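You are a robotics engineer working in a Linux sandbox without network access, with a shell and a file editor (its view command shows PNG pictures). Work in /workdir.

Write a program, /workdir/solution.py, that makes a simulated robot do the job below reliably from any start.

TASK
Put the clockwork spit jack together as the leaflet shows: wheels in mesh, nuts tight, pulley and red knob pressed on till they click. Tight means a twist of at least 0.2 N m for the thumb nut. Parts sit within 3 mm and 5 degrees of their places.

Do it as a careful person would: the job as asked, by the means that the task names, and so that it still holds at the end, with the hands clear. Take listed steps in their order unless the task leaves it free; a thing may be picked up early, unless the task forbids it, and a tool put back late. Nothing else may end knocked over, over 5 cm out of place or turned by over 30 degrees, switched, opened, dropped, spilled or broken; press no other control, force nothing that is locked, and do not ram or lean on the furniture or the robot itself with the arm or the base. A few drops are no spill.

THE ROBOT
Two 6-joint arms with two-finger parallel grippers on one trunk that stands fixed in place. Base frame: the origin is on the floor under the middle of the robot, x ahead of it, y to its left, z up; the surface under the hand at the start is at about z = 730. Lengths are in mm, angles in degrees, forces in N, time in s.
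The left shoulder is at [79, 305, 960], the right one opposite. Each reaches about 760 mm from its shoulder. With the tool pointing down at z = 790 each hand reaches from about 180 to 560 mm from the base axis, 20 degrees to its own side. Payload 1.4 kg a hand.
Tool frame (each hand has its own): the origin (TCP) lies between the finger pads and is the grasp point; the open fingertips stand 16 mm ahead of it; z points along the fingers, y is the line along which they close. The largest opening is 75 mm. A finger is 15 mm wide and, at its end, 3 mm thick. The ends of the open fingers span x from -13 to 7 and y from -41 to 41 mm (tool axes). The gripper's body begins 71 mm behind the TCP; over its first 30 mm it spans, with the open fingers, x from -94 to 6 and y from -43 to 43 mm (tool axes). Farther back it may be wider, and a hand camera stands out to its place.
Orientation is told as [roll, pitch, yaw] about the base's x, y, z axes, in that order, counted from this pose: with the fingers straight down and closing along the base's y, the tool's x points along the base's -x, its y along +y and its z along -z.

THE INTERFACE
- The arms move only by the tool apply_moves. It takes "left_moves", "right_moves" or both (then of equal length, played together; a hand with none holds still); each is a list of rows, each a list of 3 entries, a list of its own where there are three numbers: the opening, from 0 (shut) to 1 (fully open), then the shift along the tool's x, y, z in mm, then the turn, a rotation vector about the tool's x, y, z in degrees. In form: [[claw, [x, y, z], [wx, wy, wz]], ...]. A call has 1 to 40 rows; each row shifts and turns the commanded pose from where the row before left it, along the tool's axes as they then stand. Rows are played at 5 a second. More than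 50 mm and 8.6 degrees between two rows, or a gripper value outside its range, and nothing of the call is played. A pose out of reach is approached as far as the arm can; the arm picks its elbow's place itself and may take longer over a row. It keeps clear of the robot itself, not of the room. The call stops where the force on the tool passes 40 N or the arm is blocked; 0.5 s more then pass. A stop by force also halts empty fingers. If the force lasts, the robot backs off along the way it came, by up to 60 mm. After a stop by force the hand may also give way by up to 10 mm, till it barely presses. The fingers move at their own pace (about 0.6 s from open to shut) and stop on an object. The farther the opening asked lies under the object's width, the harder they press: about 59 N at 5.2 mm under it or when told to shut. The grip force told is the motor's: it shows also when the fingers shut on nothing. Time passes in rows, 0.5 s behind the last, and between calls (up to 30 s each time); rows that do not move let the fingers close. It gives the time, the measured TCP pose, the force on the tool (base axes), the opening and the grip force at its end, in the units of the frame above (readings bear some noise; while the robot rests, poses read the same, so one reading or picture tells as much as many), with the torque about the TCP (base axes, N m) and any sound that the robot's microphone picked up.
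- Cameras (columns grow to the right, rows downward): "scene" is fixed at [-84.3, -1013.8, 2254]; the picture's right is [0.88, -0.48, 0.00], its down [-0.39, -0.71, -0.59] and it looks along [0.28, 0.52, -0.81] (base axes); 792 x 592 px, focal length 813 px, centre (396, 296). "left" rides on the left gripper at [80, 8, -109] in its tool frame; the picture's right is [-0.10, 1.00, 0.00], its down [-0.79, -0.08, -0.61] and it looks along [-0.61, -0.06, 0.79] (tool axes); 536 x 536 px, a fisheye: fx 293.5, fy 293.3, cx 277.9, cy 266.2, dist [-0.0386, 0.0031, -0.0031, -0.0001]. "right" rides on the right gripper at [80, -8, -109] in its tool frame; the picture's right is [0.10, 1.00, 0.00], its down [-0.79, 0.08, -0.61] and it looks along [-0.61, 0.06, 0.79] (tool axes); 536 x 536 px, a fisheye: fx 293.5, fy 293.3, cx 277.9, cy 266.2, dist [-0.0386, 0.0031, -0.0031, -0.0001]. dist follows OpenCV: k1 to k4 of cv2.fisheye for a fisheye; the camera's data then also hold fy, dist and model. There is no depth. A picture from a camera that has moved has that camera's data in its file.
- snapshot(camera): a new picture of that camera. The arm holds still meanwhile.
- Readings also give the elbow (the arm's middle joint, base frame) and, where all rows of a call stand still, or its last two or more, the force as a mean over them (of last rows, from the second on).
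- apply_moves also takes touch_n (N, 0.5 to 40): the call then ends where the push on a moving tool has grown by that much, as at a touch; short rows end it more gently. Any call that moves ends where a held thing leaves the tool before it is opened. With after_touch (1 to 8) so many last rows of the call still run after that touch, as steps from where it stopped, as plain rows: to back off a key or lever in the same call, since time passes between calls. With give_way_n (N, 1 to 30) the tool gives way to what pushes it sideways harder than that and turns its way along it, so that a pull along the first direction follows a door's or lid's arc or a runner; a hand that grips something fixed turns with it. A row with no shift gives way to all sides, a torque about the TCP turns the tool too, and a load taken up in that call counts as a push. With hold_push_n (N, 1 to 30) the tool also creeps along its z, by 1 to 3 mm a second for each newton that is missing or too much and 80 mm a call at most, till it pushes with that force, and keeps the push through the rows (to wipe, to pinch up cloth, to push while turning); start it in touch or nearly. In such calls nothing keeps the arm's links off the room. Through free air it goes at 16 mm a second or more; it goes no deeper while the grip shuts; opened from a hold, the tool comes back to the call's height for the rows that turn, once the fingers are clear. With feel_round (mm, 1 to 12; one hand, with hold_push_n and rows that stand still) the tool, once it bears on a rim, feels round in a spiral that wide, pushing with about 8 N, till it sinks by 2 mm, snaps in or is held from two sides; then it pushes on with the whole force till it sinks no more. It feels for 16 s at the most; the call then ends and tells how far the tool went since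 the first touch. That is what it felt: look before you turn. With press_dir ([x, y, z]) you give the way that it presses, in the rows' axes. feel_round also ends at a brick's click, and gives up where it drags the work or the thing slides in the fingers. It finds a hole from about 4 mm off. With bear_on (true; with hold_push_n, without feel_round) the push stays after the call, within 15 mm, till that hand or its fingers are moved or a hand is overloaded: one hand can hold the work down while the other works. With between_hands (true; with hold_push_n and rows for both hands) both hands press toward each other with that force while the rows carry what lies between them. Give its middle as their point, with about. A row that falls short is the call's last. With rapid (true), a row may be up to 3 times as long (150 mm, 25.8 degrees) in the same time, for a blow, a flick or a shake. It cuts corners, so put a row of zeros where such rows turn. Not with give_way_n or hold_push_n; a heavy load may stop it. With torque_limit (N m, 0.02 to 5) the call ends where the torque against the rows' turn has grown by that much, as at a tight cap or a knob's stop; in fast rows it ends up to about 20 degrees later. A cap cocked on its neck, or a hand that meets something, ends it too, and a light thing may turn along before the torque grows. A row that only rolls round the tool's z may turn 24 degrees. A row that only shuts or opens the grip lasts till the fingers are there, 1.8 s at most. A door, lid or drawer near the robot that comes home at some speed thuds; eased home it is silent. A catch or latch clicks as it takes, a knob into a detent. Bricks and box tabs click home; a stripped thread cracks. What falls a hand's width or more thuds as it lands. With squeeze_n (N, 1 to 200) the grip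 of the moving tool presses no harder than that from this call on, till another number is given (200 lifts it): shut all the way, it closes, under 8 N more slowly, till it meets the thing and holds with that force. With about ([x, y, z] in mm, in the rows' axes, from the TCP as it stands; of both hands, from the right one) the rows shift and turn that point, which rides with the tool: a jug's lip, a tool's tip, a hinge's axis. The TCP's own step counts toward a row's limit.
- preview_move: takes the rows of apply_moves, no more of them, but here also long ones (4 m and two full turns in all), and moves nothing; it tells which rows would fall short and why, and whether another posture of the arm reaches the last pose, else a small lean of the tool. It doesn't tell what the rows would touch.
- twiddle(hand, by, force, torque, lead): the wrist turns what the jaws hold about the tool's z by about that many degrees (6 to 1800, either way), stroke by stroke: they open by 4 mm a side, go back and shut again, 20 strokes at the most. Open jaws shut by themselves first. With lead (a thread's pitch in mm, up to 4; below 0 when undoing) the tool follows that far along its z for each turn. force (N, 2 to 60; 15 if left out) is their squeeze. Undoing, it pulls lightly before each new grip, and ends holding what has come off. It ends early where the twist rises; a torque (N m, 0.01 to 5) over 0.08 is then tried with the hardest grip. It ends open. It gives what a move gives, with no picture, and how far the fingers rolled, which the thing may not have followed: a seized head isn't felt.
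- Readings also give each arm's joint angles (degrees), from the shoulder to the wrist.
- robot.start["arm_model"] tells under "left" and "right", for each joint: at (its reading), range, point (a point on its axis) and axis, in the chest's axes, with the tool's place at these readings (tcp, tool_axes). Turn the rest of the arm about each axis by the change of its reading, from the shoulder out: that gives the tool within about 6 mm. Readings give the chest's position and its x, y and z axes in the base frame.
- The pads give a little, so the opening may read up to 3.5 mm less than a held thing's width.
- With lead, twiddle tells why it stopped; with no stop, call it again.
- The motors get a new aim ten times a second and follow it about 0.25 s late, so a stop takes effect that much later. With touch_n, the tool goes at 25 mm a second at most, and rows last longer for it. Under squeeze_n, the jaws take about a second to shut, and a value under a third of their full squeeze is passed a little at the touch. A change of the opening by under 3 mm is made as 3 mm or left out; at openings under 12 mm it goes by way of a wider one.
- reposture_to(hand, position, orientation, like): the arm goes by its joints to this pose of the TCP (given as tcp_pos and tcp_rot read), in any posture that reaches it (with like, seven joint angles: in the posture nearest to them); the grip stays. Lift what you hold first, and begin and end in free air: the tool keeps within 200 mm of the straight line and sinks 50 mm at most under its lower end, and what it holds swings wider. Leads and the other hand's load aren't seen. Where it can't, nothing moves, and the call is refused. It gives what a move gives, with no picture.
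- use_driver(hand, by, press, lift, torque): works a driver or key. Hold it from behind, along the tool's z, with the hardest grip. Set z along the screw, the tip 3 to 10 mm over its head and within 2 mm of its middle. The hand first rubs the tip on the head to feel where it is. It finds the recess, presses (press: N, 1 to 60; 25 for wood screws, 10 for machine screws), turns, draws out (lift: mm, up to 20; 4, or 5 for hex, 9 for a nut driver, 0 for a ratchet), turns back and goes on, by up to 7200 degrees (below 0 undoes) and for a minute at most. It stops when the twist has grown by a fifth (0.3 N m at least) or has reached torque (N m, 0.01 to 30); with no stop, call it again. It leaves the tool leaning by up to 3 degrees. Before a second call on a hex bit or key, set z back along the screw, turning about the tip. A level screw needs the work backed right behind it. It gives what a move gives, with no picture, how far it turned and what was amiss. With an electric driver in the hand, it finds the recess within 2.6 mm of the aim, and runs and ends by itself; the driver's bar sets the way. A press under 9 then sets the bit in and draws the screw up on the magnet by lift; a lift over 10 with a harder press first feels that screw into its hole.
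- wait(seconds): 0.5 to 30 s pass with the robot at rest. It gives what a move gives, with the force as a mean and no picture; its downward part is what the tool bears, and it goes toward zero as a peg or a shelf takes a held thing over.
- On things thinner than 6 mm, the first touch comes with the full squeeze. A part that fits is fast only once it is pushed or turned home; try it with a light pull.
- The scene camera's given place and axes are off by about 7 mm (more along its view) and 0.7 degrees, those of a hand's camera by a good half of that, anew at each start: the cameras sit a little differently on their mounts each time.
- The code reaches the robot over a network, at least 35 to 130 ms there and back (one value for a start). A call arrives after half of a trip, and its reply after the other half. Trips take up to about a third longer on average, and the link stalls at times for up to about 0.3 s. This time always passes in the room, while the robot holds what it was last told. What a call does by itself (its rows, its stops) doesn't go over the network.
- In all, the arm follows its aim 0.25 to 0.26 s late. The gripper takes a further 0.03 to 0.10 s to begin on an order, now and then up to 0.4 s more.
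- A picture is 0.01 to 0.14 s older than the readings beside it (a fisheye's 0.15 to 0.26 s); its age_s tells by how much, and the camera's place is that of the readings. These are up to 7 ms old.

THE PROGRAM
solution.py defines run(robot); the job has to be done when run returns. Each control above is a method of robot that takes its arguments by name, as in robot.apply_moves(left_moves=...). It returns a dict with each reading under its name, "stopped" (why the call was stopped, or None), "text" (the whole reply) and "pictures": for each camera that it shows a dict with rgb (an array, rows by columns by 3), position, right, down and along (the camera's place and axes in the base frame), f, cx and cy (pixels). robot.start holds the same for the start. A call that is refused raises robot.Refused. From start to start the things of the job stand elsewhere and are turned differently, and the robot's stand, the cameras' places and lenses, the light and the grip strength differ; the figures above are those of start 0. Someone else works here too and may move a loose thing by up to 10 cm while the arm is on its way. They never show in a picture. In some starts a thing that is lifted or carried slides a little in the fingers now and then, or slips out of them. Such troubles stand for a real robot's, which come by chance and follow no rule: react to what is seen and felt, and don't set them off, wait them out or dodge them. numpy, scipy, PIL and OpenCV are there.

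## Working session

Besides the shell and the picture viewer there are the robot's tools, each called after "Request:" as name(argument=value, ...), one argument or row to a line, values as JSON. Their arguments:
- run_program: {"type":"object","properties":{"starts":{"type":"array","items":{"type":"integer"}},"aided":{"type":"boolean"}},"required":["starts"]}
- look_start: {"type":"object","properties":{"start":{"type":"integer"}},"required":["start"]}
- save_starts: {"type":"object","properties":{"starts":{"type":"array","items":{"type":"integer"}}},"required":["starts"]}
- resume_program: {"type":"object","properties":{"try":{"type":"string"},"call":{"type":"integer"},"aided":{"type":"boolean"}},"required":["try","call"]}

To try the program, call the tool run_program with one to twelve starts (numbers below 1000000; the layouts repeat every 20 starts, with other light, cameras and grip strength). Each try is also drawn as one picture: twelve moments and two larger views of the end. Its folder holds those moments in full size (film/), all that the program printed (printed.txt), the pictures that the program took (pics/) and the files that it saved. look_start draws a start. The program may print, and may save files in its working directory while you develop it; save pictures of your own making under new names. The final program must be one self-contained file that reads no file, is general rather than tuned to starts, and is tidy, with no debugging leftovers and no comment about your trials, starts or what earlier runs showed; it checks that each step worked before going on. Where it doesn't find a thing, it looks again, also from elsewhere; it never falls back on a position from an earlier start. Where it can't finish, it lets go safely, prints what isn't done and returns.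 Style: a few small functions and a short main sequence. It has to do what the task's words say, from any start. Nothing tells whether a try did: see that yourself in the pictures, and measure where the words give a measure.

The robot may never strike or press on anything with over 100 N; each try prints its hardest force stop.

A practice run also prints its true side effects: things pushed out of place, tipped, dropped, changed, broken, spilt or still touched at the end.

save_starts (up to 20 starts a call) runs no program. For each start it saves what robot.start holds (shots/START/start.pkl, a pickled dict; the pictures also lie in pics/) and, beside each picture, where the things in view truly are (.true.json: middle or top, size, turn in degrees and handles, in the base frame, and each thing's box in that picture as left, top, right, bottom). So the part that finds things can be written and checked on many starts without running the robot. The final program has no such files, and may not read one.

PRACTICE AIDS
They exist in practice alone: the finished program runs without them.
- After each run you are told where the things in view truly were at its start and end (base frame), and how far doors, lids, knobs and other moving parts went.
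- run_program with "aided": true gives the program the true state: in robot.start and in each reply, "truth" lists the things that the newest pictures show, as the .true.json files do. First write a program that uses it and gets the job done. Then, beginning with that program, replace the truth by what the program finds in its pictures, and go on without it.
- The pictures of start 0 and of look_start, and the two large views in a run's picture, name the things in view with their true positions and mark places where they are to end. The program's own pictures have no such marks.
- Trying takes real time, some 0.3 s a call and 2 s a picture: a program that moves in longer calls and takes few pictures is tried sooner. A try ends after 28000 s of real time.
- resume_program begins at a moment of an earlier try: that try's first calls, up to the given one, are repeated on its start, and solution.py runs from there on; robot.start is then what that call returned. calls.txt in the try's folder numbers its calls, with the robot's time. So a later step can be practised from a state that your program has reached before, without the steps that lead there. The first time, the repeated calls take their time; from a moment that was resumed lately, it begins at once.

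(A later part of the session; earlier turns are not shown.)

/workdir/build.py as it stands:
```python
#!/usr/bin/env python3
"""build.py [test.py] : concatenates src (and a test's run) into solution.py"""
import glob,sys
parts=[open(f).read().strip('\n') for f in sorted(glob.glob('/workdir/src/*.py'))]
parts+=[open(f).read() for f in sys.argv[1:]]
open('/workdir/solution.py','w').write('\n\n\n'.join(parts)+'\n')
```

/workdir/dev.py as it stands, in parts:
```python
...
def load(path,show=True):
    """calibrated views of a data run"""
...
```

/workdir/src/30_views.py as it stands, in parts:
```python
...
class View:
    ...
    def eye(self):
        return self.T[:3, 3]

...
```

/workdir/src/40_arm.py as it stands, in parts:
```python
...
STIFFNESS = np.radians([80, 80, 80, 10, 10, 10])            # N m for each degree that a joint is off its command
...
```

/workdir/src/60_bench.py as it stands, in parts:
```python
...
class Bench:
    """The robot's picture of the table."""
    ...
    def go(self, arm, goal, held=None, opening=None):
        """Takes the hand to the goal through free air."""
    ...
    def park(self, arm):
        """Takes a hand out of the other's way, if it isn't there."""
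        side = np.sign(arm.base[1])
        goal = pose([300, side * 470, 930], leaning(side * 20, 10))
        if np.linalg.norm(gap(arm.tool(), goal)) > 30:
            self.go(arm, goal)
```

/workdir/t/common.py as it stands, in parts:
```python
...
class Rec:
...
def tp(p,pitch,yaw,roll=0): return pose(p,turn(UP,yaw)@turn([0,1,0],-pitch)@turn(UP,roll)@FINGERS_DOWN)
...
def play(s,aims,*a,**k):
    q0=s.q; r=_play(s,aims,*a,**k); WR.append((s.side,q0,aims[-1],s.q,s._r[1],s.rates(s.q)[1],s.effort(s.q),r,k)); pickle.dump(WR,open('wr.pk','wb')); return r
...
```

View /workdir/v/m.png

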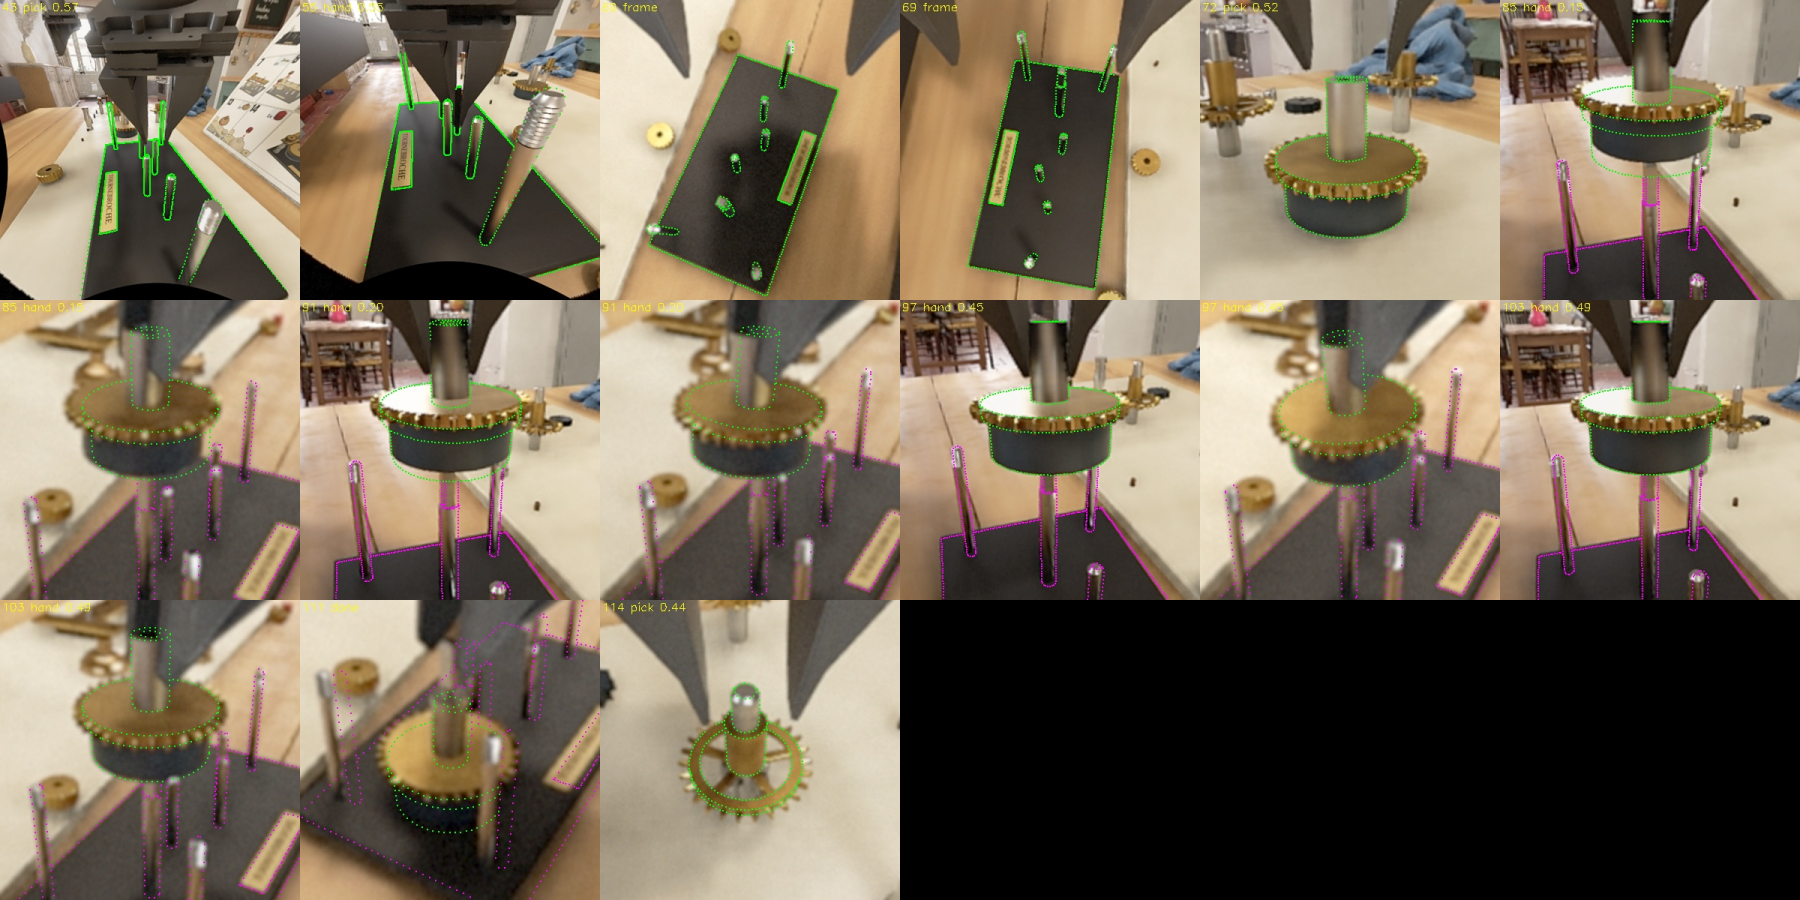

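```bash
cd /workdir && grep -v '##' runs/013_start13*/log.txt | cut -c1-140 | awk -F'[][]' '($2>=44 && $2<=58)||($2>=73&&$2<=83)||($2>=104&&$2<=109)||$2>=115'
```

```text
[44] apply r 1  [515.2, -21.0, 788.0] F [0.3, 0.2, 0.7] M [-0.04, 0.02, 0.05] w 19.3 0.0 
[45] apply r 1  [516.8, -21.5, 786.9] F [2.3, 1.1, -1.4] M [-0.01, 0.02, -0.02] w 19.3 0.0 
[46] apply r 1  [515.7, -22.4, 787.8] F [-2.9, -2.3, -0.1] M [0.01, -0.06, 0.0] w 19.3 0.2 
[47] apply r 1  [515.6, -22.2, 788.1] F [-1.8, -0.6, -0.4] M [-0.03, -0.04, 0.04] w 19.3 0.0 
[48] apply r 3  [517.2, -22.0, 776.6] F [-1.1, -0.1, 0.3] M [0.0, 0.02, 0.0] w 19.3 0.0 
[49] apply r 1  [515.8, -20.5, 775.2] F [1.3, 0.0, -1.8] M [0.02, -0.05, 0.06] w 19.3 0.0 
[50] apply r 1  [514.2, -20.0, 775.9] F [-0.3, 0.2, -1.1] M [-0.02, -0.02, 0.03] w 19.3 0.0 
[51] apply r 1 {'squeeze_n': 60} [514.8, -20.1, 776.0] F [-1.7, 0.3, 0.3] M [0.0, -0.24, -0.03] w 5.6 58.5 
[52] apply r 6  [508.1, -22.6, 792.9] F [0.2, 0.0, -13.7] M [0.1, -0.06, -0.01] w 5.6 58.0 
[53] apply r 40  [303.3, 21.3, 781.3] F [1.2, 1.0, -11.6] M [0.03, 0.01, 0.04] w 5.6 58.2 
[54] apply r 1  [303.3, 21.4, 781.3] F [0.4, -0.6, -11.2] M [0.04, 0.0, 0.02] w 5.6 58.3 
[56] apply r 3  [305.1, 16.6, 765.1] F [-1.9, -1.6, -12.0] M [0.06, -0.02, -0.03] w 5.6 57.9 
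[57] apply r 6  [305.3, 16.6, 764.1] F [-4.4, -3.2, -1.0] M [-0.17, -0.11, -0.02] w 5.6 58.2 
[58] apply r 2  [305.4, 14.7, 763.3] F [-2.3, -0.6, 4.5] M [-0.07, -0.24, 0.02] w 5.6 58.6 
[73] apply r 1  [489.3, 141.0, 792.4] F [-2.2, -2.1, 1.4] M [0.04, 0.01, 0.02] w 29.2 0.0 
[74] apply r 1  [487.2, 140.2, 791.9] F [2.7, 2.0, -1.4] M [-0.06, 0.07, -0.01] w 29.2 0.2 
[75] apply r 1  [488.7, 142.1, 794.0] F [0.5, 1.4, -1.0] M [0.02, 0.04, -0.03] w 29.2 0.1 
[76] apply r 1  [489.0, 142.4, 795.8] F [1.4, 1.5, -1.4] M [0.02, 0.01, -0.05] w 29.2 0.0 
[77] apply r 3  [488.0, 143.2, 781.1] F [0.4, 0.6, 0.4] M [0.0, 0.01, 0.0] w 29.2 0.1 
[78] apply r 1  [491.0, 140.8, 781.7] F [0.9, 1.9, -0.3] M [0.01, -0.03, -0.04] w 29.2 0.1 
[79] apply r 1  [490.5, 137.8, 779.8] F [-0.1, 0.7, -0.6] M [0.02, 0.01, -0.02] w 29.2 0.1 
[80] apply r 1 {'squeeze_n': 60} [490.6, 137.8, 780.1] F [1.1, 2.0, -0.1] M [0.0, -0.01, 0.02] w 15.5 58.0 
[81] apply r 6  [490.7, 137.7, 803.4] F [-0.1, 1.2, -2.4] M [-0.01, 0.02, -0.03] w 15.5 58.3 
[82] apply r 32  [299.4, 54.6, 873.8] F [1.9, 1.8, -2.2] M [-0.04, 0.03, -0.01] w 15.5 58.2 
[83] apply l 40  [243.5, 153.3, 951.5] F [1.3, 0.5, 1.1] M [0.0, 0.05, 0.01] w 75.1 0.1 
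[104] apply r 4  [299.2, 55.8, 859.4] F [-2.1, -4.1, 5.2] M [-0.17, 0.11, -0.05] w 15.5 58.1 
[105] apply r 7  [301.2, 53.8, 839.6] F [-2.8, -0.9, 0.2] M [0.08, 0.02, 0.0] w 15.5 57.6 
[106] apply r 16  [303.0, 58.4, 797.7] F [0.6, 1.6, -0.3] M [0.07, 0.04, 0.01] w 14.6 57.8 
[107] apply r 8  [300.5, 59.6, 779.1] F [-0.3, 0.2, 0.7] M [-0.01, 0.1, 0.02] w 14.6 58.1 
[108] apply r 1  [300.2, 59.8, 778.8] F [-1.7, -4.0, 5.9] M [0.17, 0.01, 0.06] w 14.6 58.1 
[109] apply r 1  [299.5, 58.8, 775.9] F [0.7, -1.0, 1.6] M [0.01, 0.05, 0.03] w 22.5 0.1 
[115] apply l 1  [467.8, 249.5, 802.7] F [0.4, -1.1, -0.1] M [0.02, 0.07, 0.04] w 28.4 0.0 
[116] apply l 1  [464.5, 245.4, 804.2] F [1.4, 1.2, -1.9] M [-0.02, 0.01, 0.02] w 28.4 0.0 
[117] apply l 1  [467.0, 242.7, 805.2] F [-0.2, 0.9, -0.5] M [-0.03, -0.01, -0.02] w 28.4 0.1 
[118] apply l 1  [467.3, 247.6, 806.9] F [1.5, -0.2, -0.7] M [0.03, -0.03, -0.03] w 28.4 0.1 
[119] apply l 4  [467.8, 247.5, 792.0] F [0.6, -0.7, 0.7] M [0.0, 0.03, 0.03] w 28.4 0.0 
[120] apply l 1  [464.3, 247.0, 791.6] F [4.0, 0.6, -0.7] M [-0.02, 0.04, -0.01] w 28.4 0.1 
[121] apply l 1  [465.4, 246.1, 794.0] F [-0.4, 0.4, -0.7] M [0.02, 0.01, 0.03] w 28.4 0.0 
[122] apply l 1 {'squeeze_n': 60} [465.7, 244.9, 794.3] F [0.1, 1.2, -0.1] M [-0.01, -0.02, 0.01] w 14.9 58.4 
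[123] apply l 5  [467.3, 246.9, 819.1] F [-0.6, -0.5, -2.3] M [0.0, -0.03, 0.04] w 14.9 58.6 
[124] apply r 40  [321.9, -438.7, 912.5] F [1.7, -0.2, -0.6] M [-0.01, 0.0, -0.05] w 22.5 0.1 
[125] apply r 5  [280.0, -468.2, 928.1] F [0.2, 0.2, -1.4] M [0.0, -0.03, -0.06] w 22.5 0.1 
[126] apply l 22  [296.1, 21.8, 852.0] F [0.4, -0.7, 0.3] M [0.02, 0.02, 0.0] w 14.9 57.6 
```

```bash
cd /workdir && cat > _t.py <<'E'
from dev import *
W=pickle.load(open(sys.argv[1]+'/wr.pk','rb'))
for side,q0,aim,q,w,J,eff,r,k in W[int(sys.argv[2]):int(sys.argv[3])]:
    tau=-(np.r_[w[:3],w[3:]]@np.vstack([np.degrees(J[:3])/1000,J[3:]]))/STIFFNESS
    print(side[0],'dq',np.round(q-q0,2),'aim-q',np.round(aim-q-eff,2),'F->',np.round(tau-eff,1))
E
python3 _t.py runs/013_start13 0 42
```

```text
r dq [ 62.9   52.6  -48.82 -12.37 -18.29 -22.5 ] aim-q [ 0.23  0.54  0.4   0.01 -0.3  -0.34] F-> [-0.4 -0.3 -0.6 -3.5  1.1 -0.7]
r dq [-0.47  1.27  0.68 -1.22 -0.1   0.18] aim-q [-0.45  0.34  1.1  -0.94 -0.34  0.47] F-> [-0.   0.3  0.2  0.5  0.1  0.3]
r dq [-0.08 -0.19  0.7  -1.07  0.22  0.29] aim-q [-0.37 -1.48  0.39  0.13  0.18  0.17] F-> [ 0.1 -0.2  0.3  3.  -0.6  0.3]
r dq [-0.   -0.   -0.3   0.79 -0.02 -0.5 ] aim-q [-0.37 -1.47  0.06  0.24 -0.14 -0.28] F-> [ 0.2 -0.4 -0.8 -4.6 -0.5 -0.3]
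r dq [-0.01  0.01 -0.07  0.02 -0.    0.52] aim-q [-0.35 -1.48  0.76 -0.68 -0.31  0.15] F-> [-0.2 -0.4 -0.5 -2.5  0.2 -0. ]
r dq [-0.03  1.17  0.48 -1.8  -0.02 -0.52] aim-q [-0.32  0.35  1.19 -0.79 -0.38 -0.29] F-> [-0.2 -0.  -0.2 -1.4  0.6 -0.3]
r dq [ 0.15 -0.27  0.93 -0.99 -0.11  0.5 ] aim-q [-0.09 -1.38  0.25  0.21 -0.33  0.17] F-> [ 0.2 -0.5 -0.1  1.4 -0.9  0.8]
r dq [ 0.12 -0.06 -0.1   0.47 -0.05 -0.18] aim-q [ 0.03 -1.32 -0.55  0.64 -0.29 -0.61] F-> [-0.1 -0.4 -0.3 -0.5  0.   0.1]
r dq [ 0.01  0.03 -0.1   0.03  0.1  -0.36] aim-q [ 0.02 -1.35 -0.45  0.61 -0.38 -0.25] F-> [-0.4  0.1 -0.1 -0.6  0.5  0. ]
r dq [ 0.01 -1.33 -1.7   4.84 -0.2   0.44] aim-q [ 0.15 -2.07 -0.92 -0.75  0.28  0.15] F-> [ 0.  -0.5 -0.3 -0.3 -0.4 -0. ]
r dq [ 22.33 -27.13  53.28 -32.05  11.07  22.47] aim-q [ 0.17  0.54 -0.01 -1.8   0.6   0.07] F-> [ 0.2  0.2  0.  -0.7 -0.4  0.1]
r dq [-0.49  2.82 -0.48 -0.68  0.05 -1.15] aim-q [-0.22  0.51 -0.69 -2.47  0.71 -0.6 ] F-> [-0.1 -0.3 -0.7 -3.8  0.6 -0.6]
r dq [ 0.    0.17 -0.02 -0.14  0.06 -0.  ] aim-q [-0.26  2.15  0.75 -4.61  0.64 -0.6 ] F-> [-0.4  2.2  0.1 -5.4  1.4 -0.8]
r dq [-0.06  0.07 -0.    0.3   0.23 -0.33] aim-q [-0.18  0.88  0.45 -0.75  0.17 -0.12] F-> [-0.4  1.   0.2 -0.9  0.6  0.1]
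r dq [-0.02  0.57  0.05 -0.44  0.08 -0.02] aim-q [-0.16  0.31  0.4  -0.31  0.09 -0.1 ] F-> [-0.2  0.4  0.2  0.1  0.5 -0.1]
r dq [-0.21 -3.64 -1.13  4.58  0.21 -0.14] aim-q [-0.02 -1.04 -0.54  0.66  0.2  -0.31] F-> [-0.1 -0.4 -0.1  0.8  0.1 -0.1]
r dq [-86.96 -25.21  -2.88  43.27   5.79   2.94] aim-q [-0.35 -0.56 -0.85  0.99  0.27 -0.36] F-> [-0.1 -0.3 -0.1  1.3  0.9 -0.2]
l dq [ 90.07  25.75 -30.63  13.99   1.11  -2.58] aim-q [ 0.08  0.5  -0.66  0.43  0.23 -0.43] F-> [ 0.1  0.2 -0.3 -4.1 -0.  -0.4]
l dq [-88.03 -25.33  30.82 -16.29  -2.75   2.1 ] aim-q [-0.24 -0.74  0.41 -0.2  -0.46  0.45] F-> [-0.1  0.1  0.4  1.8  0.  -0.1]
r dq [ 94.58  34.54 -45.53  21.62   2.62 -21.47] aim-q [ 0.24  0.1   0.05  0.35  0.17 -0.43] F-> [ 0.1 -0.1 -0.5 -3.8  0.1 -0.2]
r dq [-94.44 -34.77  45.83 -21.73  -2.56  20.98] aim-q [-0.49 -0.33 -0.25  0.2  -0.71  0.13] F-> [-0.1 -0.  -0.1 -0.2  0.3 -0. ]
r dq [ 81.83  51.27 -39.45 -52.1   -2.12  10.86] aim-q [ 0.41  0.75 -0.04  0.28 -0.03  0.33] F-> [-0.1  0.3  0.2  0.7  0.2  0.1]
r dq [ 0.14  1.13  0.45 -1.26  0.65 -0.11] aim-q [ 0.42  0.54  0.35 -0.21  0.36  0.26] F-> [-0.1  0.2 -0.3 -2.2  0.5 -0.2]
r dq [ 0.06 -0.13  0.03  0.65 -0.04  0.13] aim-q [ 0.36 -1.34 -0.59  0.04 -0.    0.23] F-> [ 0.2 -0.3  0.3  2.2 -0.7  0.1]
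r dq [ 0.01 -0.02 -0.07 -0.58 -0.09 -0.1 ] aim-q [ 0.35 -1.31 -0.52 -0.28 -0.14 -0.09] F-> [-0.3 -0.3  0.   0.6  0.5 -0.4]
r dq [-0.   -0.02 -0.49  0.64 -0.03 -0.04] aim-q [ 0.34 -1.29 -0.03 -0.03 -0.21 -0.06] F-> [ 0.  -0.4  0.1  1.2 -0.2 -0.2]
r dq [ 0.11  1.6   0.54 -2.19  0.02  0.17] aim-q [ 0.22  0.43  0.72 -0.44 -0.21  0.01] F-> [-0.1  0.3  0.3  1.1  0.1 -0.1]
r dq [-0.35 -0.07  0.1  -0.2  -0.02 -0.07] aim-q [-0.5  -1.5   0.62 -0.16 -0.19 -0.5 ] F-> [-0.3  0.1  0.4  2.2  0.3 -0.2]
r dq [-0.14 -0.03  0.13  0.55  0.06 -0.11] aim-q [-0.36 -1.47  0.49  0.1  -0.25 -0.4 ] F-> [-0.2 -0.2 -0.1  0.   0.5 -0.3]
r dq [-0.03 -0.04  0.05 -0.07 -0.08  0.03] aim-q [-0.33 -1.43  0.44  0.17 -0.17 -0.43] F-> [-0.3  0.2  0.5  2.5  0.6 -0. ]
r dq [-0.05 -2.51 -0.91  3.5  -0.1   0.1 ] aim-q [-0.06 -1.59 -0.54  0.27  0.05 -0.12] F-> [-0.4 -0.1  0.   0.5  0.7 -0.4]
r dq [  8.16 -43.75  55.21 -11.03  -5.86  -4.79] aim-q [ 0.58 -1.17  0.3  -0.4  -0.1  -0.7 ] F-> [ 0.2  0.1  0.6  2.6 -0.7  0.1]
l dq [ 56.39 -43.82  36.46 -19.75 -25.52 -18.3 ] aim-q [ 0.33 -0.34  0.49 -0.57 -0.61 -0.08] F-> [ 0.2  0.1  0.4  1.6 -0.7  0.1]
r dq [ 0.94  2.09 -0.46 -0.4   1.86 -0.23] aim-q [ 0.19  0.39 -0.75 -0.33  0.02 -0.58] F-> [ 0.1 -0.2 -1.1 -5.5 -0.1 -0.3]
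r dq [-0.3  -0.34 -0.46  0.23 -0.2   0.01] aim-q [-0.61 -1.27 -0.28  0.37 -0.7  -0.59] F-> [-0.4 -0.7 -0.4 -0.7  0.8 -0.5]
r dq [-0.18 -0.13  0.21 -0.3   0.03 -0.02] aim-q [-0.43 -1.13  0.41 -0.15 -0.73 -0.57] F-> [-0.4  0.2  0.6  2.7  1.  -0.2]
r dq [-0.1  -0.06 -0.03  0.07 -0.22 -0.12] aim-q [-0.33 -1.08 -0.03  0.61 -0.5  -0.45] F-> [-0.2 -0.2 -0.1 -0.1  0.3 -0.3]
r dq [ 1.19  2.38 -6.09  9.71  2.07 -0.46] aim-q [ 0.34  0.62 -0.62  0.76  0.23 -0.69] F-> [ 0.2  0.2 -0.2 -1.5 -0.4  0.1]
r dq [-0.01 -0.13 -0.24  0.6  -0.4  -0.2 ] aim-q [ 0.23 -1.25 -0.38  0.14 -0.29 -0.5 ] F-> [ 0.2 -0.3  0.4  2.6 -1.   0. ]
r dq [-0.04 -0.1   0.07 -0.41  0.23 -0.03] aim-q [ 0.16 -1.15  0.38 -0.32  0.4  -0.46] F-> [-0.1 -0.1  0.2  1.3  0.3 -0.1]
r dq [ 0.04 -0.15  0.19  0.29  0.38 -0.  ] aim-q [ 0.02 -1.    0.2   0.27  0.   -0.46] F-> [ 0.1  0.1  0.4  1.7 -0.2 -0. ]
r dq [ -1.46  -2.28   7.39 -10.66  -2.58   1.28] aim-q [-0.35 -1.15  0.48 -0.65 -0.38  0.18] F-> [ 0.   0.   0.3  1.2 -0.2  0.4]
```

```bash
cd /workdir && cat > t/e3.py <<'E'
def run(robot):
    B=Bench(Rec(robot)); L,R=B.arms; B.park(R); out=[]
    B.go(L,tp([330,40,880],20,-44)); a0=L.aim.copy()
    def rec(tag,a,n=1): L.play([a]*n); out.append((tag,a-a0,L.q-a0,L.reply['clock']))
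    for j in (1,2,3):
        for d in (3,0):
            for k in range(3): rec('time',a0+np.eye(6)[j]*d)
    for j in range(6):
        for d in list(np.arange(0.3,2,.3))+list(np.arange(1.5,-2,-.3))+list(np.arange(-1.5,0.1,.3)): rec('stair%d'%j,a0+np.eye(6)[j]*d,2)
    rng=np.random.default_rng(0)
    for k in range(60): rec('rand',a0+rng.normal(0,1.2,6),2)
    pickle.dump(out,open('out.pk','wb'))
E
python3 build.py t/common.py t/e3.py
```

```text
(no output)
```

Request:
run_program(
  starts=[13],
  aided=true,
)

```text
start 13: the program ran to its end; ended at 231 s after 224 calls; force stops 0; side effects: none; picture: runs/014_start13/film.png
truly, at the start (base frame, mm): jack frame middle [506.0, -23.0, 790.0], turned -90.0 degrees; spring barrel middle [489.0, 155.0, 769.0], turned -90.0 degrees; large wheel middle [469.0, 247.0, 777.0], turned -90.0 degrees; small wheel middle [584.0, 221.0, 769.0], turned 133.0 degrees; fan fly middle [416.0, 355.0, 769.0], turned 105.0 degrees; steel pillar middle [401.0, 202.0, 770.0], turned 177.0 degrees; steel pillar middle [460.0, 414.0, 770.0], turned 67.0 degrees; steel pillar middle [474.0, 335.0, 770.0], turned -135.0 degrees; brass bridge middle [534.0, -349.0, 776.0], turned -90.0 degrees; ratchet middle [557.0, 315.0, 746.0], turned -61.0 degrees; steel pawl middle [555.0, 374.0, 746.0], turned 53.0 degrees; winding key middle [426.0, -473.0, 751.0], turned -156.0 degrees; bronze bell middle [466.0, -193.0, 757.0], turned -90.0 degrees; thumb nut middle [359.0, -430.0, 740.0], turned -80.0 degrees; thumb nut middle [358.0, -108.0, 740.0], turned 75.0 degrees; thumb nut middle [383.0, 22.0, 749.0], turned -4.0 degrees
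truly, at the end (base frame, mm): jack frame middle [506.0, -23.0, 790.0], turned -90.0 degrees; spring barrel middle [489.0, 155.0, 769.0], turned -90.0 degrees; large wheel middle [469.0, 247.0, 777.0], turned -90.0 degrees; small wheel middle [584.0, 221.0, 769.0], turned 133.0 degrees; fan fly middle [416.0, 355.0, 769.0], turned 105.0 degrees; steel pillar middle [401.0, 202.0, 770.0], turned 177.0 degrees; steel pillar middle [460.0, 414.0, 770.0], turned 67.0 degrees; steel pillar middle [474.0, 335.0, 770.0], turned -135.0 degrees; brass bridge middle [534.0, -349.0, 776.0], turned -90.0 degrees; ratchet middle [557.0, 315.0, 746.0], turned -61.0 degrees; steel pawl middle [555.0, 374.0, 746.0], turned 53.0 degrees; winding key middle [426.0, -473.0, 751.0], turned -156.0 degrees; bronze bell middle [466.0, -193.0, 757.0], turned -90.0 degrees; thumb nut middle [359.0, -430.0, 740.0], turned -80.0 degrees; thumb nut middle [358.0, -108.0, 740.0], turned 75.0 degrees; thumb nut middle [383.0, 22.0, 749.0], turned -4.0 degrees
```

```bash
cd /workdir; cat > _t.py <<'E'
from dev import *
O=pickle.load(open('runs/014_start13/out.pk','rb'))
for t,a,q,c in O:
    if t=='time': print(a[1:4],q,c)
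for j in range(6):
    S=[(a,q) for t,a,q,c in O if t=='stair%d'%j]; print(j,'a',np.array([a[j] for a,q in S]).round(1)); print('  q',np.array([q[j] for a,q in S]), 'others',np.ptp([q for a,q in S],axis=0))
R=[(a,q) for t,a,q,c in O if t=='rand']; A=np.array([a for a,q in R]); Q=np.array([q for a,q in R]); dq=np.diff(Q,axis=0); e=(A-Q)[1:]
for j in range(6):
    o=np.argsort(dq[:,j])[::3]; print(j,'dq',dq[o,j]); print('   e',e[o,j])
E
python3 _t.py
```

```text
[3. 0. 0.] [ 0.01  2.51 -0.56  0.45  0.11 -0.27] 13.3
[3. 0. 0.] [-0.01  2.48 -0.53  0.43  0.04 -0.32] 14.1
[3. 0. 0.] [ 0.    2.51 -0.55  0.44  0.06 -0.32] 14.9
[0. 0. 0.] [-0.06  1.07 -0.62  0.54  0.06 -0.3 ] 15.7
[0. 0. 0.] [-0.11  1.07 -0.62  0.54  0.01 -0.33] 16.4
[0. 0. 0.] [-0.11  1.06 -0.62  0.55  0.01 -0.33] 17.2
[0. 3. 0.] [-0.06  0.76  2.07  0.41  0.   -0.3 ] 18.0
[0. 3. 0.] [-0.05  0.79  2.06  0.43  0.   -0.29] 18.8
[0. 3. 0.] [-0.04  0.78  2.06  0.43 -0.   -0.29] 19.6
[0. 0. 0.] [-0.15  0.64  0.95  0.19  0.   -0.29] 20.5
[0. 0. 0.] [-0.07  0.58  0.73  0.24  0.01 -0.3 ] 21.3
[0. 0. 0.] [-0.07  0.58  0.7   0.24  0.01 -0.3 ] 22.1
[0. 0. 3.] [-0.1   0.59  0.48  2.93 -0.09 -0.32] 22.9
[0. 0. 3.] [-0.04  0.59  0.31  3.03 -0.05 -0.29] 23.8
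[0. 0. 3.] [-0.04  0.58  0.31  3.04 -0.05 -0.29] 24.6
[0. 0. 0.] [-0.1   0.58  0.22  0.74  0.02 -0.27] 25.4
[0. 0. 0.] [-0.11  0.58  0.21  0.74  0.02 -0.27] 26.2
[0. 0. 0.] [-0.1   0.58  0.19  0.74  0.02 -0.27] 27.0
0 a [ 0.3  0.6  0.9  1.2  1.5  1.8  1.5  1.2  0.9  0.6  0.3  0.  -0.3 -0.6 -0.9 -1.2 -1.5 -1.8 -1.5 -1.2 -0.9 -0.6 -0.3  0. ]
  q [ 0.07  0.38  0.62  0.96  1.34  1.57  1.45  1.25  1.07  0.73  0.36  0.15 -0.09 -0.36 -0.81 -1.25 -1.56 -1.56 -1.52 -1.42 -1.12 -0.86 -0.72 -0.29] others [3.13 0.14 0.17 0.71 0.24 0.2 ]
1 a [ 0.3  0.6  0.9  1.2  1.5  1.8  1.5  1.2  0.9  0.6  0.3  0.  -0.3 -0.6 -0.9 -1.2 -1.5 -1.8 -1.5 -1.2 -0.9 -0.6 -0.3  0. ]
  q [ 0.5   0.5   0.54  0.69  0.75  1.27  1.26  1.26  1.19  1.18  1.06  0.88  0.45  0.08 -0.19 -0.36 -0.65 -1.04 -1.08 -1.07 -1.06 -1.04 -1.03 -0.98] others [0.18 2.35 0.3  0.3  0.1  0.05]
2 a [ 0.3  0.6  0.9  1.2  1.5  1.8  1.5  1.2  0.9  0.6  0.3  0.  -0.3 -0.6 -0.9 -1.2 -1.5 -1.8 -1.5 -1.2 -0.9 -0.6 -0.3  0. ]
  q [ 0.31  0.9   0.9   1.2   1.25  1.59  1.6   1.59  1.53  1.56  1.14  0.93  0.62  0.17  0.15 -0.32 -0.53 -1.09 -1.13 -1.08 -0.7  -0.65 -0.38 -0.09] others [0.12 0.28 2.72 0.48 0.12 0.07]
3 a [ 0.3  0.6  0.9  1.2  1.5  1.8  1.5  1.2  0.9  0.6  0.3  0.  -0.3 -0.6 -0.9 -1.2 -1.5 -1.8 -1.5 -1.2 -0.9 -0.6 -0.3  0. ]
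  q [ 0.12  0.33  0.39  0.54  1.33  1.33  1.33  1.33  1.16  1.16  0.56  0.58 -0.08 -0.1  -0.58 -0.6  -0.96 -1.26 -1.23 -1.15 -1.16 -0.9  -0.88 -0.47] others [0.18 0.16 0.12 2.59 0.21 0.06]
4 a [ 0.3  0.6  0.9  1.2  1.5  1.8  1.5  1.2  0.9  0.6  0.3  0.  -0.3 -0.6 -0.9 -1.2 -1.5 -1.8 -1.5 -1.2 -0.9 -0.6 -0.3  0. ]
  q [ 0.09  0.19  0.78  0.78  0.78  1.31  1.32  1.18  1.18  0.82  0.52  0.28  0.07 -0.28 -0.43 -0.75 -0.94 -1.39 -1.4  -1.31 -1.21 -1.11 -0.82 -0.9 ] others [0.22 0.1  0.11 0.62 2.72 0.14]
5 a [ 0.3  0.6  0.9  1.2  1.5  1.8  1.5  1.2  0.9  0.6  0.3 -0.  -0.3 -0.6 -0.9 -1.2 -1.5 -1.8 -1.5 -1.2 -0.9 -0.6 -0.3  0. ]
  q [-0.02  0.1   0.68  0.7   1.13  1.13  1.13  1.07  1.08  0.69  0.69  0.39  0.23 -0.1  -0.29 -0.71 -0.89 -1.51 -1.37 -1.27 -1.3  -1.16 -0.57 -0.5 ] others [0.2  0.04 0.12 0.1  0.51 2.64]
0 dq [-4.02 -2.65 -2.04 -1.61 -1.25 -0.96 -0.6  -0.42 -0.32 -0.07  0.    0.19  0.53  0.57  0.92  1.2   1.44  2.03  2.74  2.97]
   e [-0.25 -0.33 -0.41 -0.17 -0.15 -0.06 -0.38 -0.38 -0.15 -0.24 -0.16  0.2   0.49  0.04  0.3   0.24  0.29  0.22  0.27  0.07]
1 dq [-2.5  -1.29 -0.89 -0.6  -0.36 -0.31 -0.2  -0.14 -0.06 -0.01  0.01  0.04  0.08  0.08  0.13  0.18  0.54  0.87  1.48  2.34]
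   e [-0.97 -0.78 -0.59 -0.53 -0.74 -0.13 -0.38 -0.84 -0.12  0.    0.11 -0.71  0.45  0.05  0.63  0.99  1.06  1.33  1.02  0.6 ]
2 dq [-3.43 -1.42 -0.93 -0.88 -0.49 -0.26 -0.21 -0.13 -0.09 -0.06 -0.03  0.03  0.06  0.1   0.27  0.41  0.63  1.02  1.3   2.28]
   e [-0.53 -0.41 -1.02 -1.05 -0.45 -1.07 -0.74 -0.57 -0.33 -0.87 -0.91 -0.58  0.08  0.31 -0.4   0.04  0.58  0.22  0.47  0.46]
3 dq [-4.17 -2.21 -1.86 -1.66 -1.43 -1.13 -1.   -0.6  -0.55 -0.09  0.02  0.11  0.23  0.59  0.86  1.43  1.53  2.09  2.3   3.65]
   e [-0.71 -0.27 -0.57 -0.51 -0.23 -0.57 -0.59 -0.31 -0.34 -0.99 -0.02 -0.1   0.18 -0.03  0.38  0.4   0.    0.47 -0.13  0.45]
4 dq [-4.74 -1.18 -1.11 -0.97 -0.79 -0.62 -0.43 -0.21 -0.14 -0.01  0.06  0.15  0.24  0.32  0.44  0.57  0.96  1.09  1.31  2.28]
   e [ 0.01 -0.29 -0.39 -0.2  -0.52 -0.27 -0.22 -0.17 -0.43 -0.23 -0.33  0.51  0.04  0.22  0.38  0.44  0.5   0.31  0.43  0.57]
5 dq [-2.79 -1.77 -1.34 -0.7  -0.55 -0.32 -0.29 -0.16 -0.    0.01  0.05  0.08  0.12  0.35  0.47  0.58  0.81  1.18  1.3   1.98]
   e [-0.63 -0.53 -0.55 -0.26 -0.28 -0.24 -0.03 -0.06 -0.23  0.07  0.04 -0.21 -0.19  0.2   0.14  0.3   0.36  0.43  0.55  0.54]
```

```bash
cd /workdir && cat > t/wr.py <<'E'
from dev import *
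W=pickle.load(open(sys.argv[1]+'/wr.pk','rb'))
for side,q0,aim,q,w,J,eff,r,k in W[int(sys.argv[2]):int(sys.argv[3])]:
    print(side[0],'q',np.round(q),'dq',np.round(q-q0,1),'aim-q',np.round(aim-q-eff,1),'eff',np.round(eff,1),'F',w[:3])
E
PYTHONPATH=. python3 t/wr.py runs/013_start13 48 57; grep -n "apply\|keep" runs/013_start13/log.txt | grep -v 'w [0-9.]* [0-9.]* $' | head
```

```text
Traceback (most recent call last):
  File "/workdir/t/wr.py", line 1, in <module>
    from dev import *
  File "/workdir/dev.py", line 2, in <module>
    import numpy as np,cv2
ModuleNotFoundError: No module named 'cv2'
```

```bash
cd /workdir && ls -la . src t && wc -l src/*.py t/*.py
```

```text
.:
total 176
drwxr-xr-x  9 agent agent  4096 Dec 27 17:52 .
drwxr-xr-x 22 root  root   4096 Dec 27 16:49 ..
-rw-r--r--  1 agent agent   561 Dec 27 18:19 _t.py
-rw-r--r--  1 agent agent  4288 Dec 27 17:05 ba.py
-rw-r--r--  1 agent agent  1444 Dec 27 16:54 base.py
-rw-r--r--  1 agent agent   314 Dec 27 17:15 build.py
-rw-r--r--  1 agent agent  6883 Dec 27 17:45 dev.py
-rw-r--r--  1 agent agent  2088 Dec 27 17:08 errm.py
-rw-r--r--  1 agent agent  2526 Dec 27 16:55 kin.py
-rw-r--r--  1 agent agent  1608 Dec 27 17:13 m_frame.py
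-rw-r--r--  1 agent agent  2216 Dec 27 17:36 m_grip.py
-rw-r--r--  1 agent agent  1542 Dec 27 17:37 m_grip2.py
-rw-r--r--  1 agent agent  4345 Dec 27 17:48 m_parts.py
-rw-r--r--  1 agent agent  1565 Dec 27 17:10 meas.py
-rw-r--r--  1 agent agent   634 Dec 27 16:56 mont.py
drwxr-xr-x  2 agent agent  4096 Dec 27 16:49 pics
drwxr-xr-x 25 agent agent  4096 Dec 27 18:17 runs
-rw-r--r--  1 agent agent   403 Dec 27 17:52 sheet.py
drwxr-xr-x 22 agent agent  4096 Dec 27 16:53 shots
-rw-r--r--  1 agent agent 63742 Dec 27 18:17 solution.py
drwxr-xr-x  2 agent agent  4096 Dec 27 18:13 src
drwxr-xr-x  3 agent agent  4096 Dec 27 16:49 start0
-rw-r--r--  1 agent agent   378 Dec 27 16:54 summ.py
drwxr-xr-x  2 agent agent  4096 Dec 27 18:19 t
drwxr-xr-x  2 agent agent  4096 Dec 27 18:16 v

src:
total 96
drwxr-xr-x 2 agent agent 4096 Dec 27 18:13 .
drwxr-xr-x 9 agent agent 4096 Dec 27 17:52 ..
-rw-r--r-- 1 agent agent  368 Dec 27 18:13 05_head.py
-rw-r--r-- 1 agent agent 2650 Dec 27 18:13 10_geometry.py
-rw-r--r-- 1 agent agent 6347 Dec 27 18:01 20_shapes.py
-rw-r--r-- 1 agent agent 5029 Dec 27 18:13 25_models.py
-rw-r--r-- 1 agent agent 4543 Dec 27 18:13 27_kinds.py
-rw-r--r-- 1 agent agent 5325 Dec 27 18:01 30_views.py
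-rw-r--r-- 1 agent agent 9649 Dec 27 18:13 40_arm.py
-rw-r--r-- 1 agent agent 1985 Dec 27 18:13 50_fit.py
-rw-r--r-- 1 agent agent 4386 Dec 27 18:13 55_calib.py
-rw-r--r-- 1 agent agent 6351 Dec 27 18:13 60_bench.py
-rw-r--r-- 1 agent agent 5277 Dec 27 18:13 65_plan.py
-rw-r--r-- 1 agent agent 5753 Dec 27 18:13 70_handle.py

t:
total 40
drwxr-xr-x 2 agent agent 4096 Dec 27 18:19 .
drwxr-xr-x 9 agent agent 4096 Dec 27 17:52 ..
-rw-r--r-- 1 agent agent 5438 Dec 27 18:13 common.py
-rw-r--r-- 1 agent agent 1451 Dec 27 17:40 data.py
-rw-r--r-- 1 agent agent  761 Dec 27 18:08 e1.py
-rw-r--r-- 1 agent agent 1756 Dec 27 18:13 e2.py
-rw-r--r-- 1 agent agent  613 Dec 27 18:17 e3.py
-rw-r--r-- 1 agent agent 1306 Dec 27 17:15 settle.py
-rw-r--r-- 1 agent agent  255 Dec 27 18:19 wr.py
   12 src/05_head.py
   91 src/10_geometry.py
  116 src/20_shapes.py
   63 src/25_models.py
   66 src/27_kinds.py
   97 src/30_views.py
  183 src/40_arm.py
   36 src/50_fit.py
   73 src/55_calib.py
  128 src/60_bench.py
   86 src/65_plan.py
  117 src/70_handle.py
   80 t/common.py
   26 t/data.py
   12 t/e1.py
   24 t/e2.py
   12 t/e3.py
   24 t/settle.py
    4 t/wr.py
 1250 total
```

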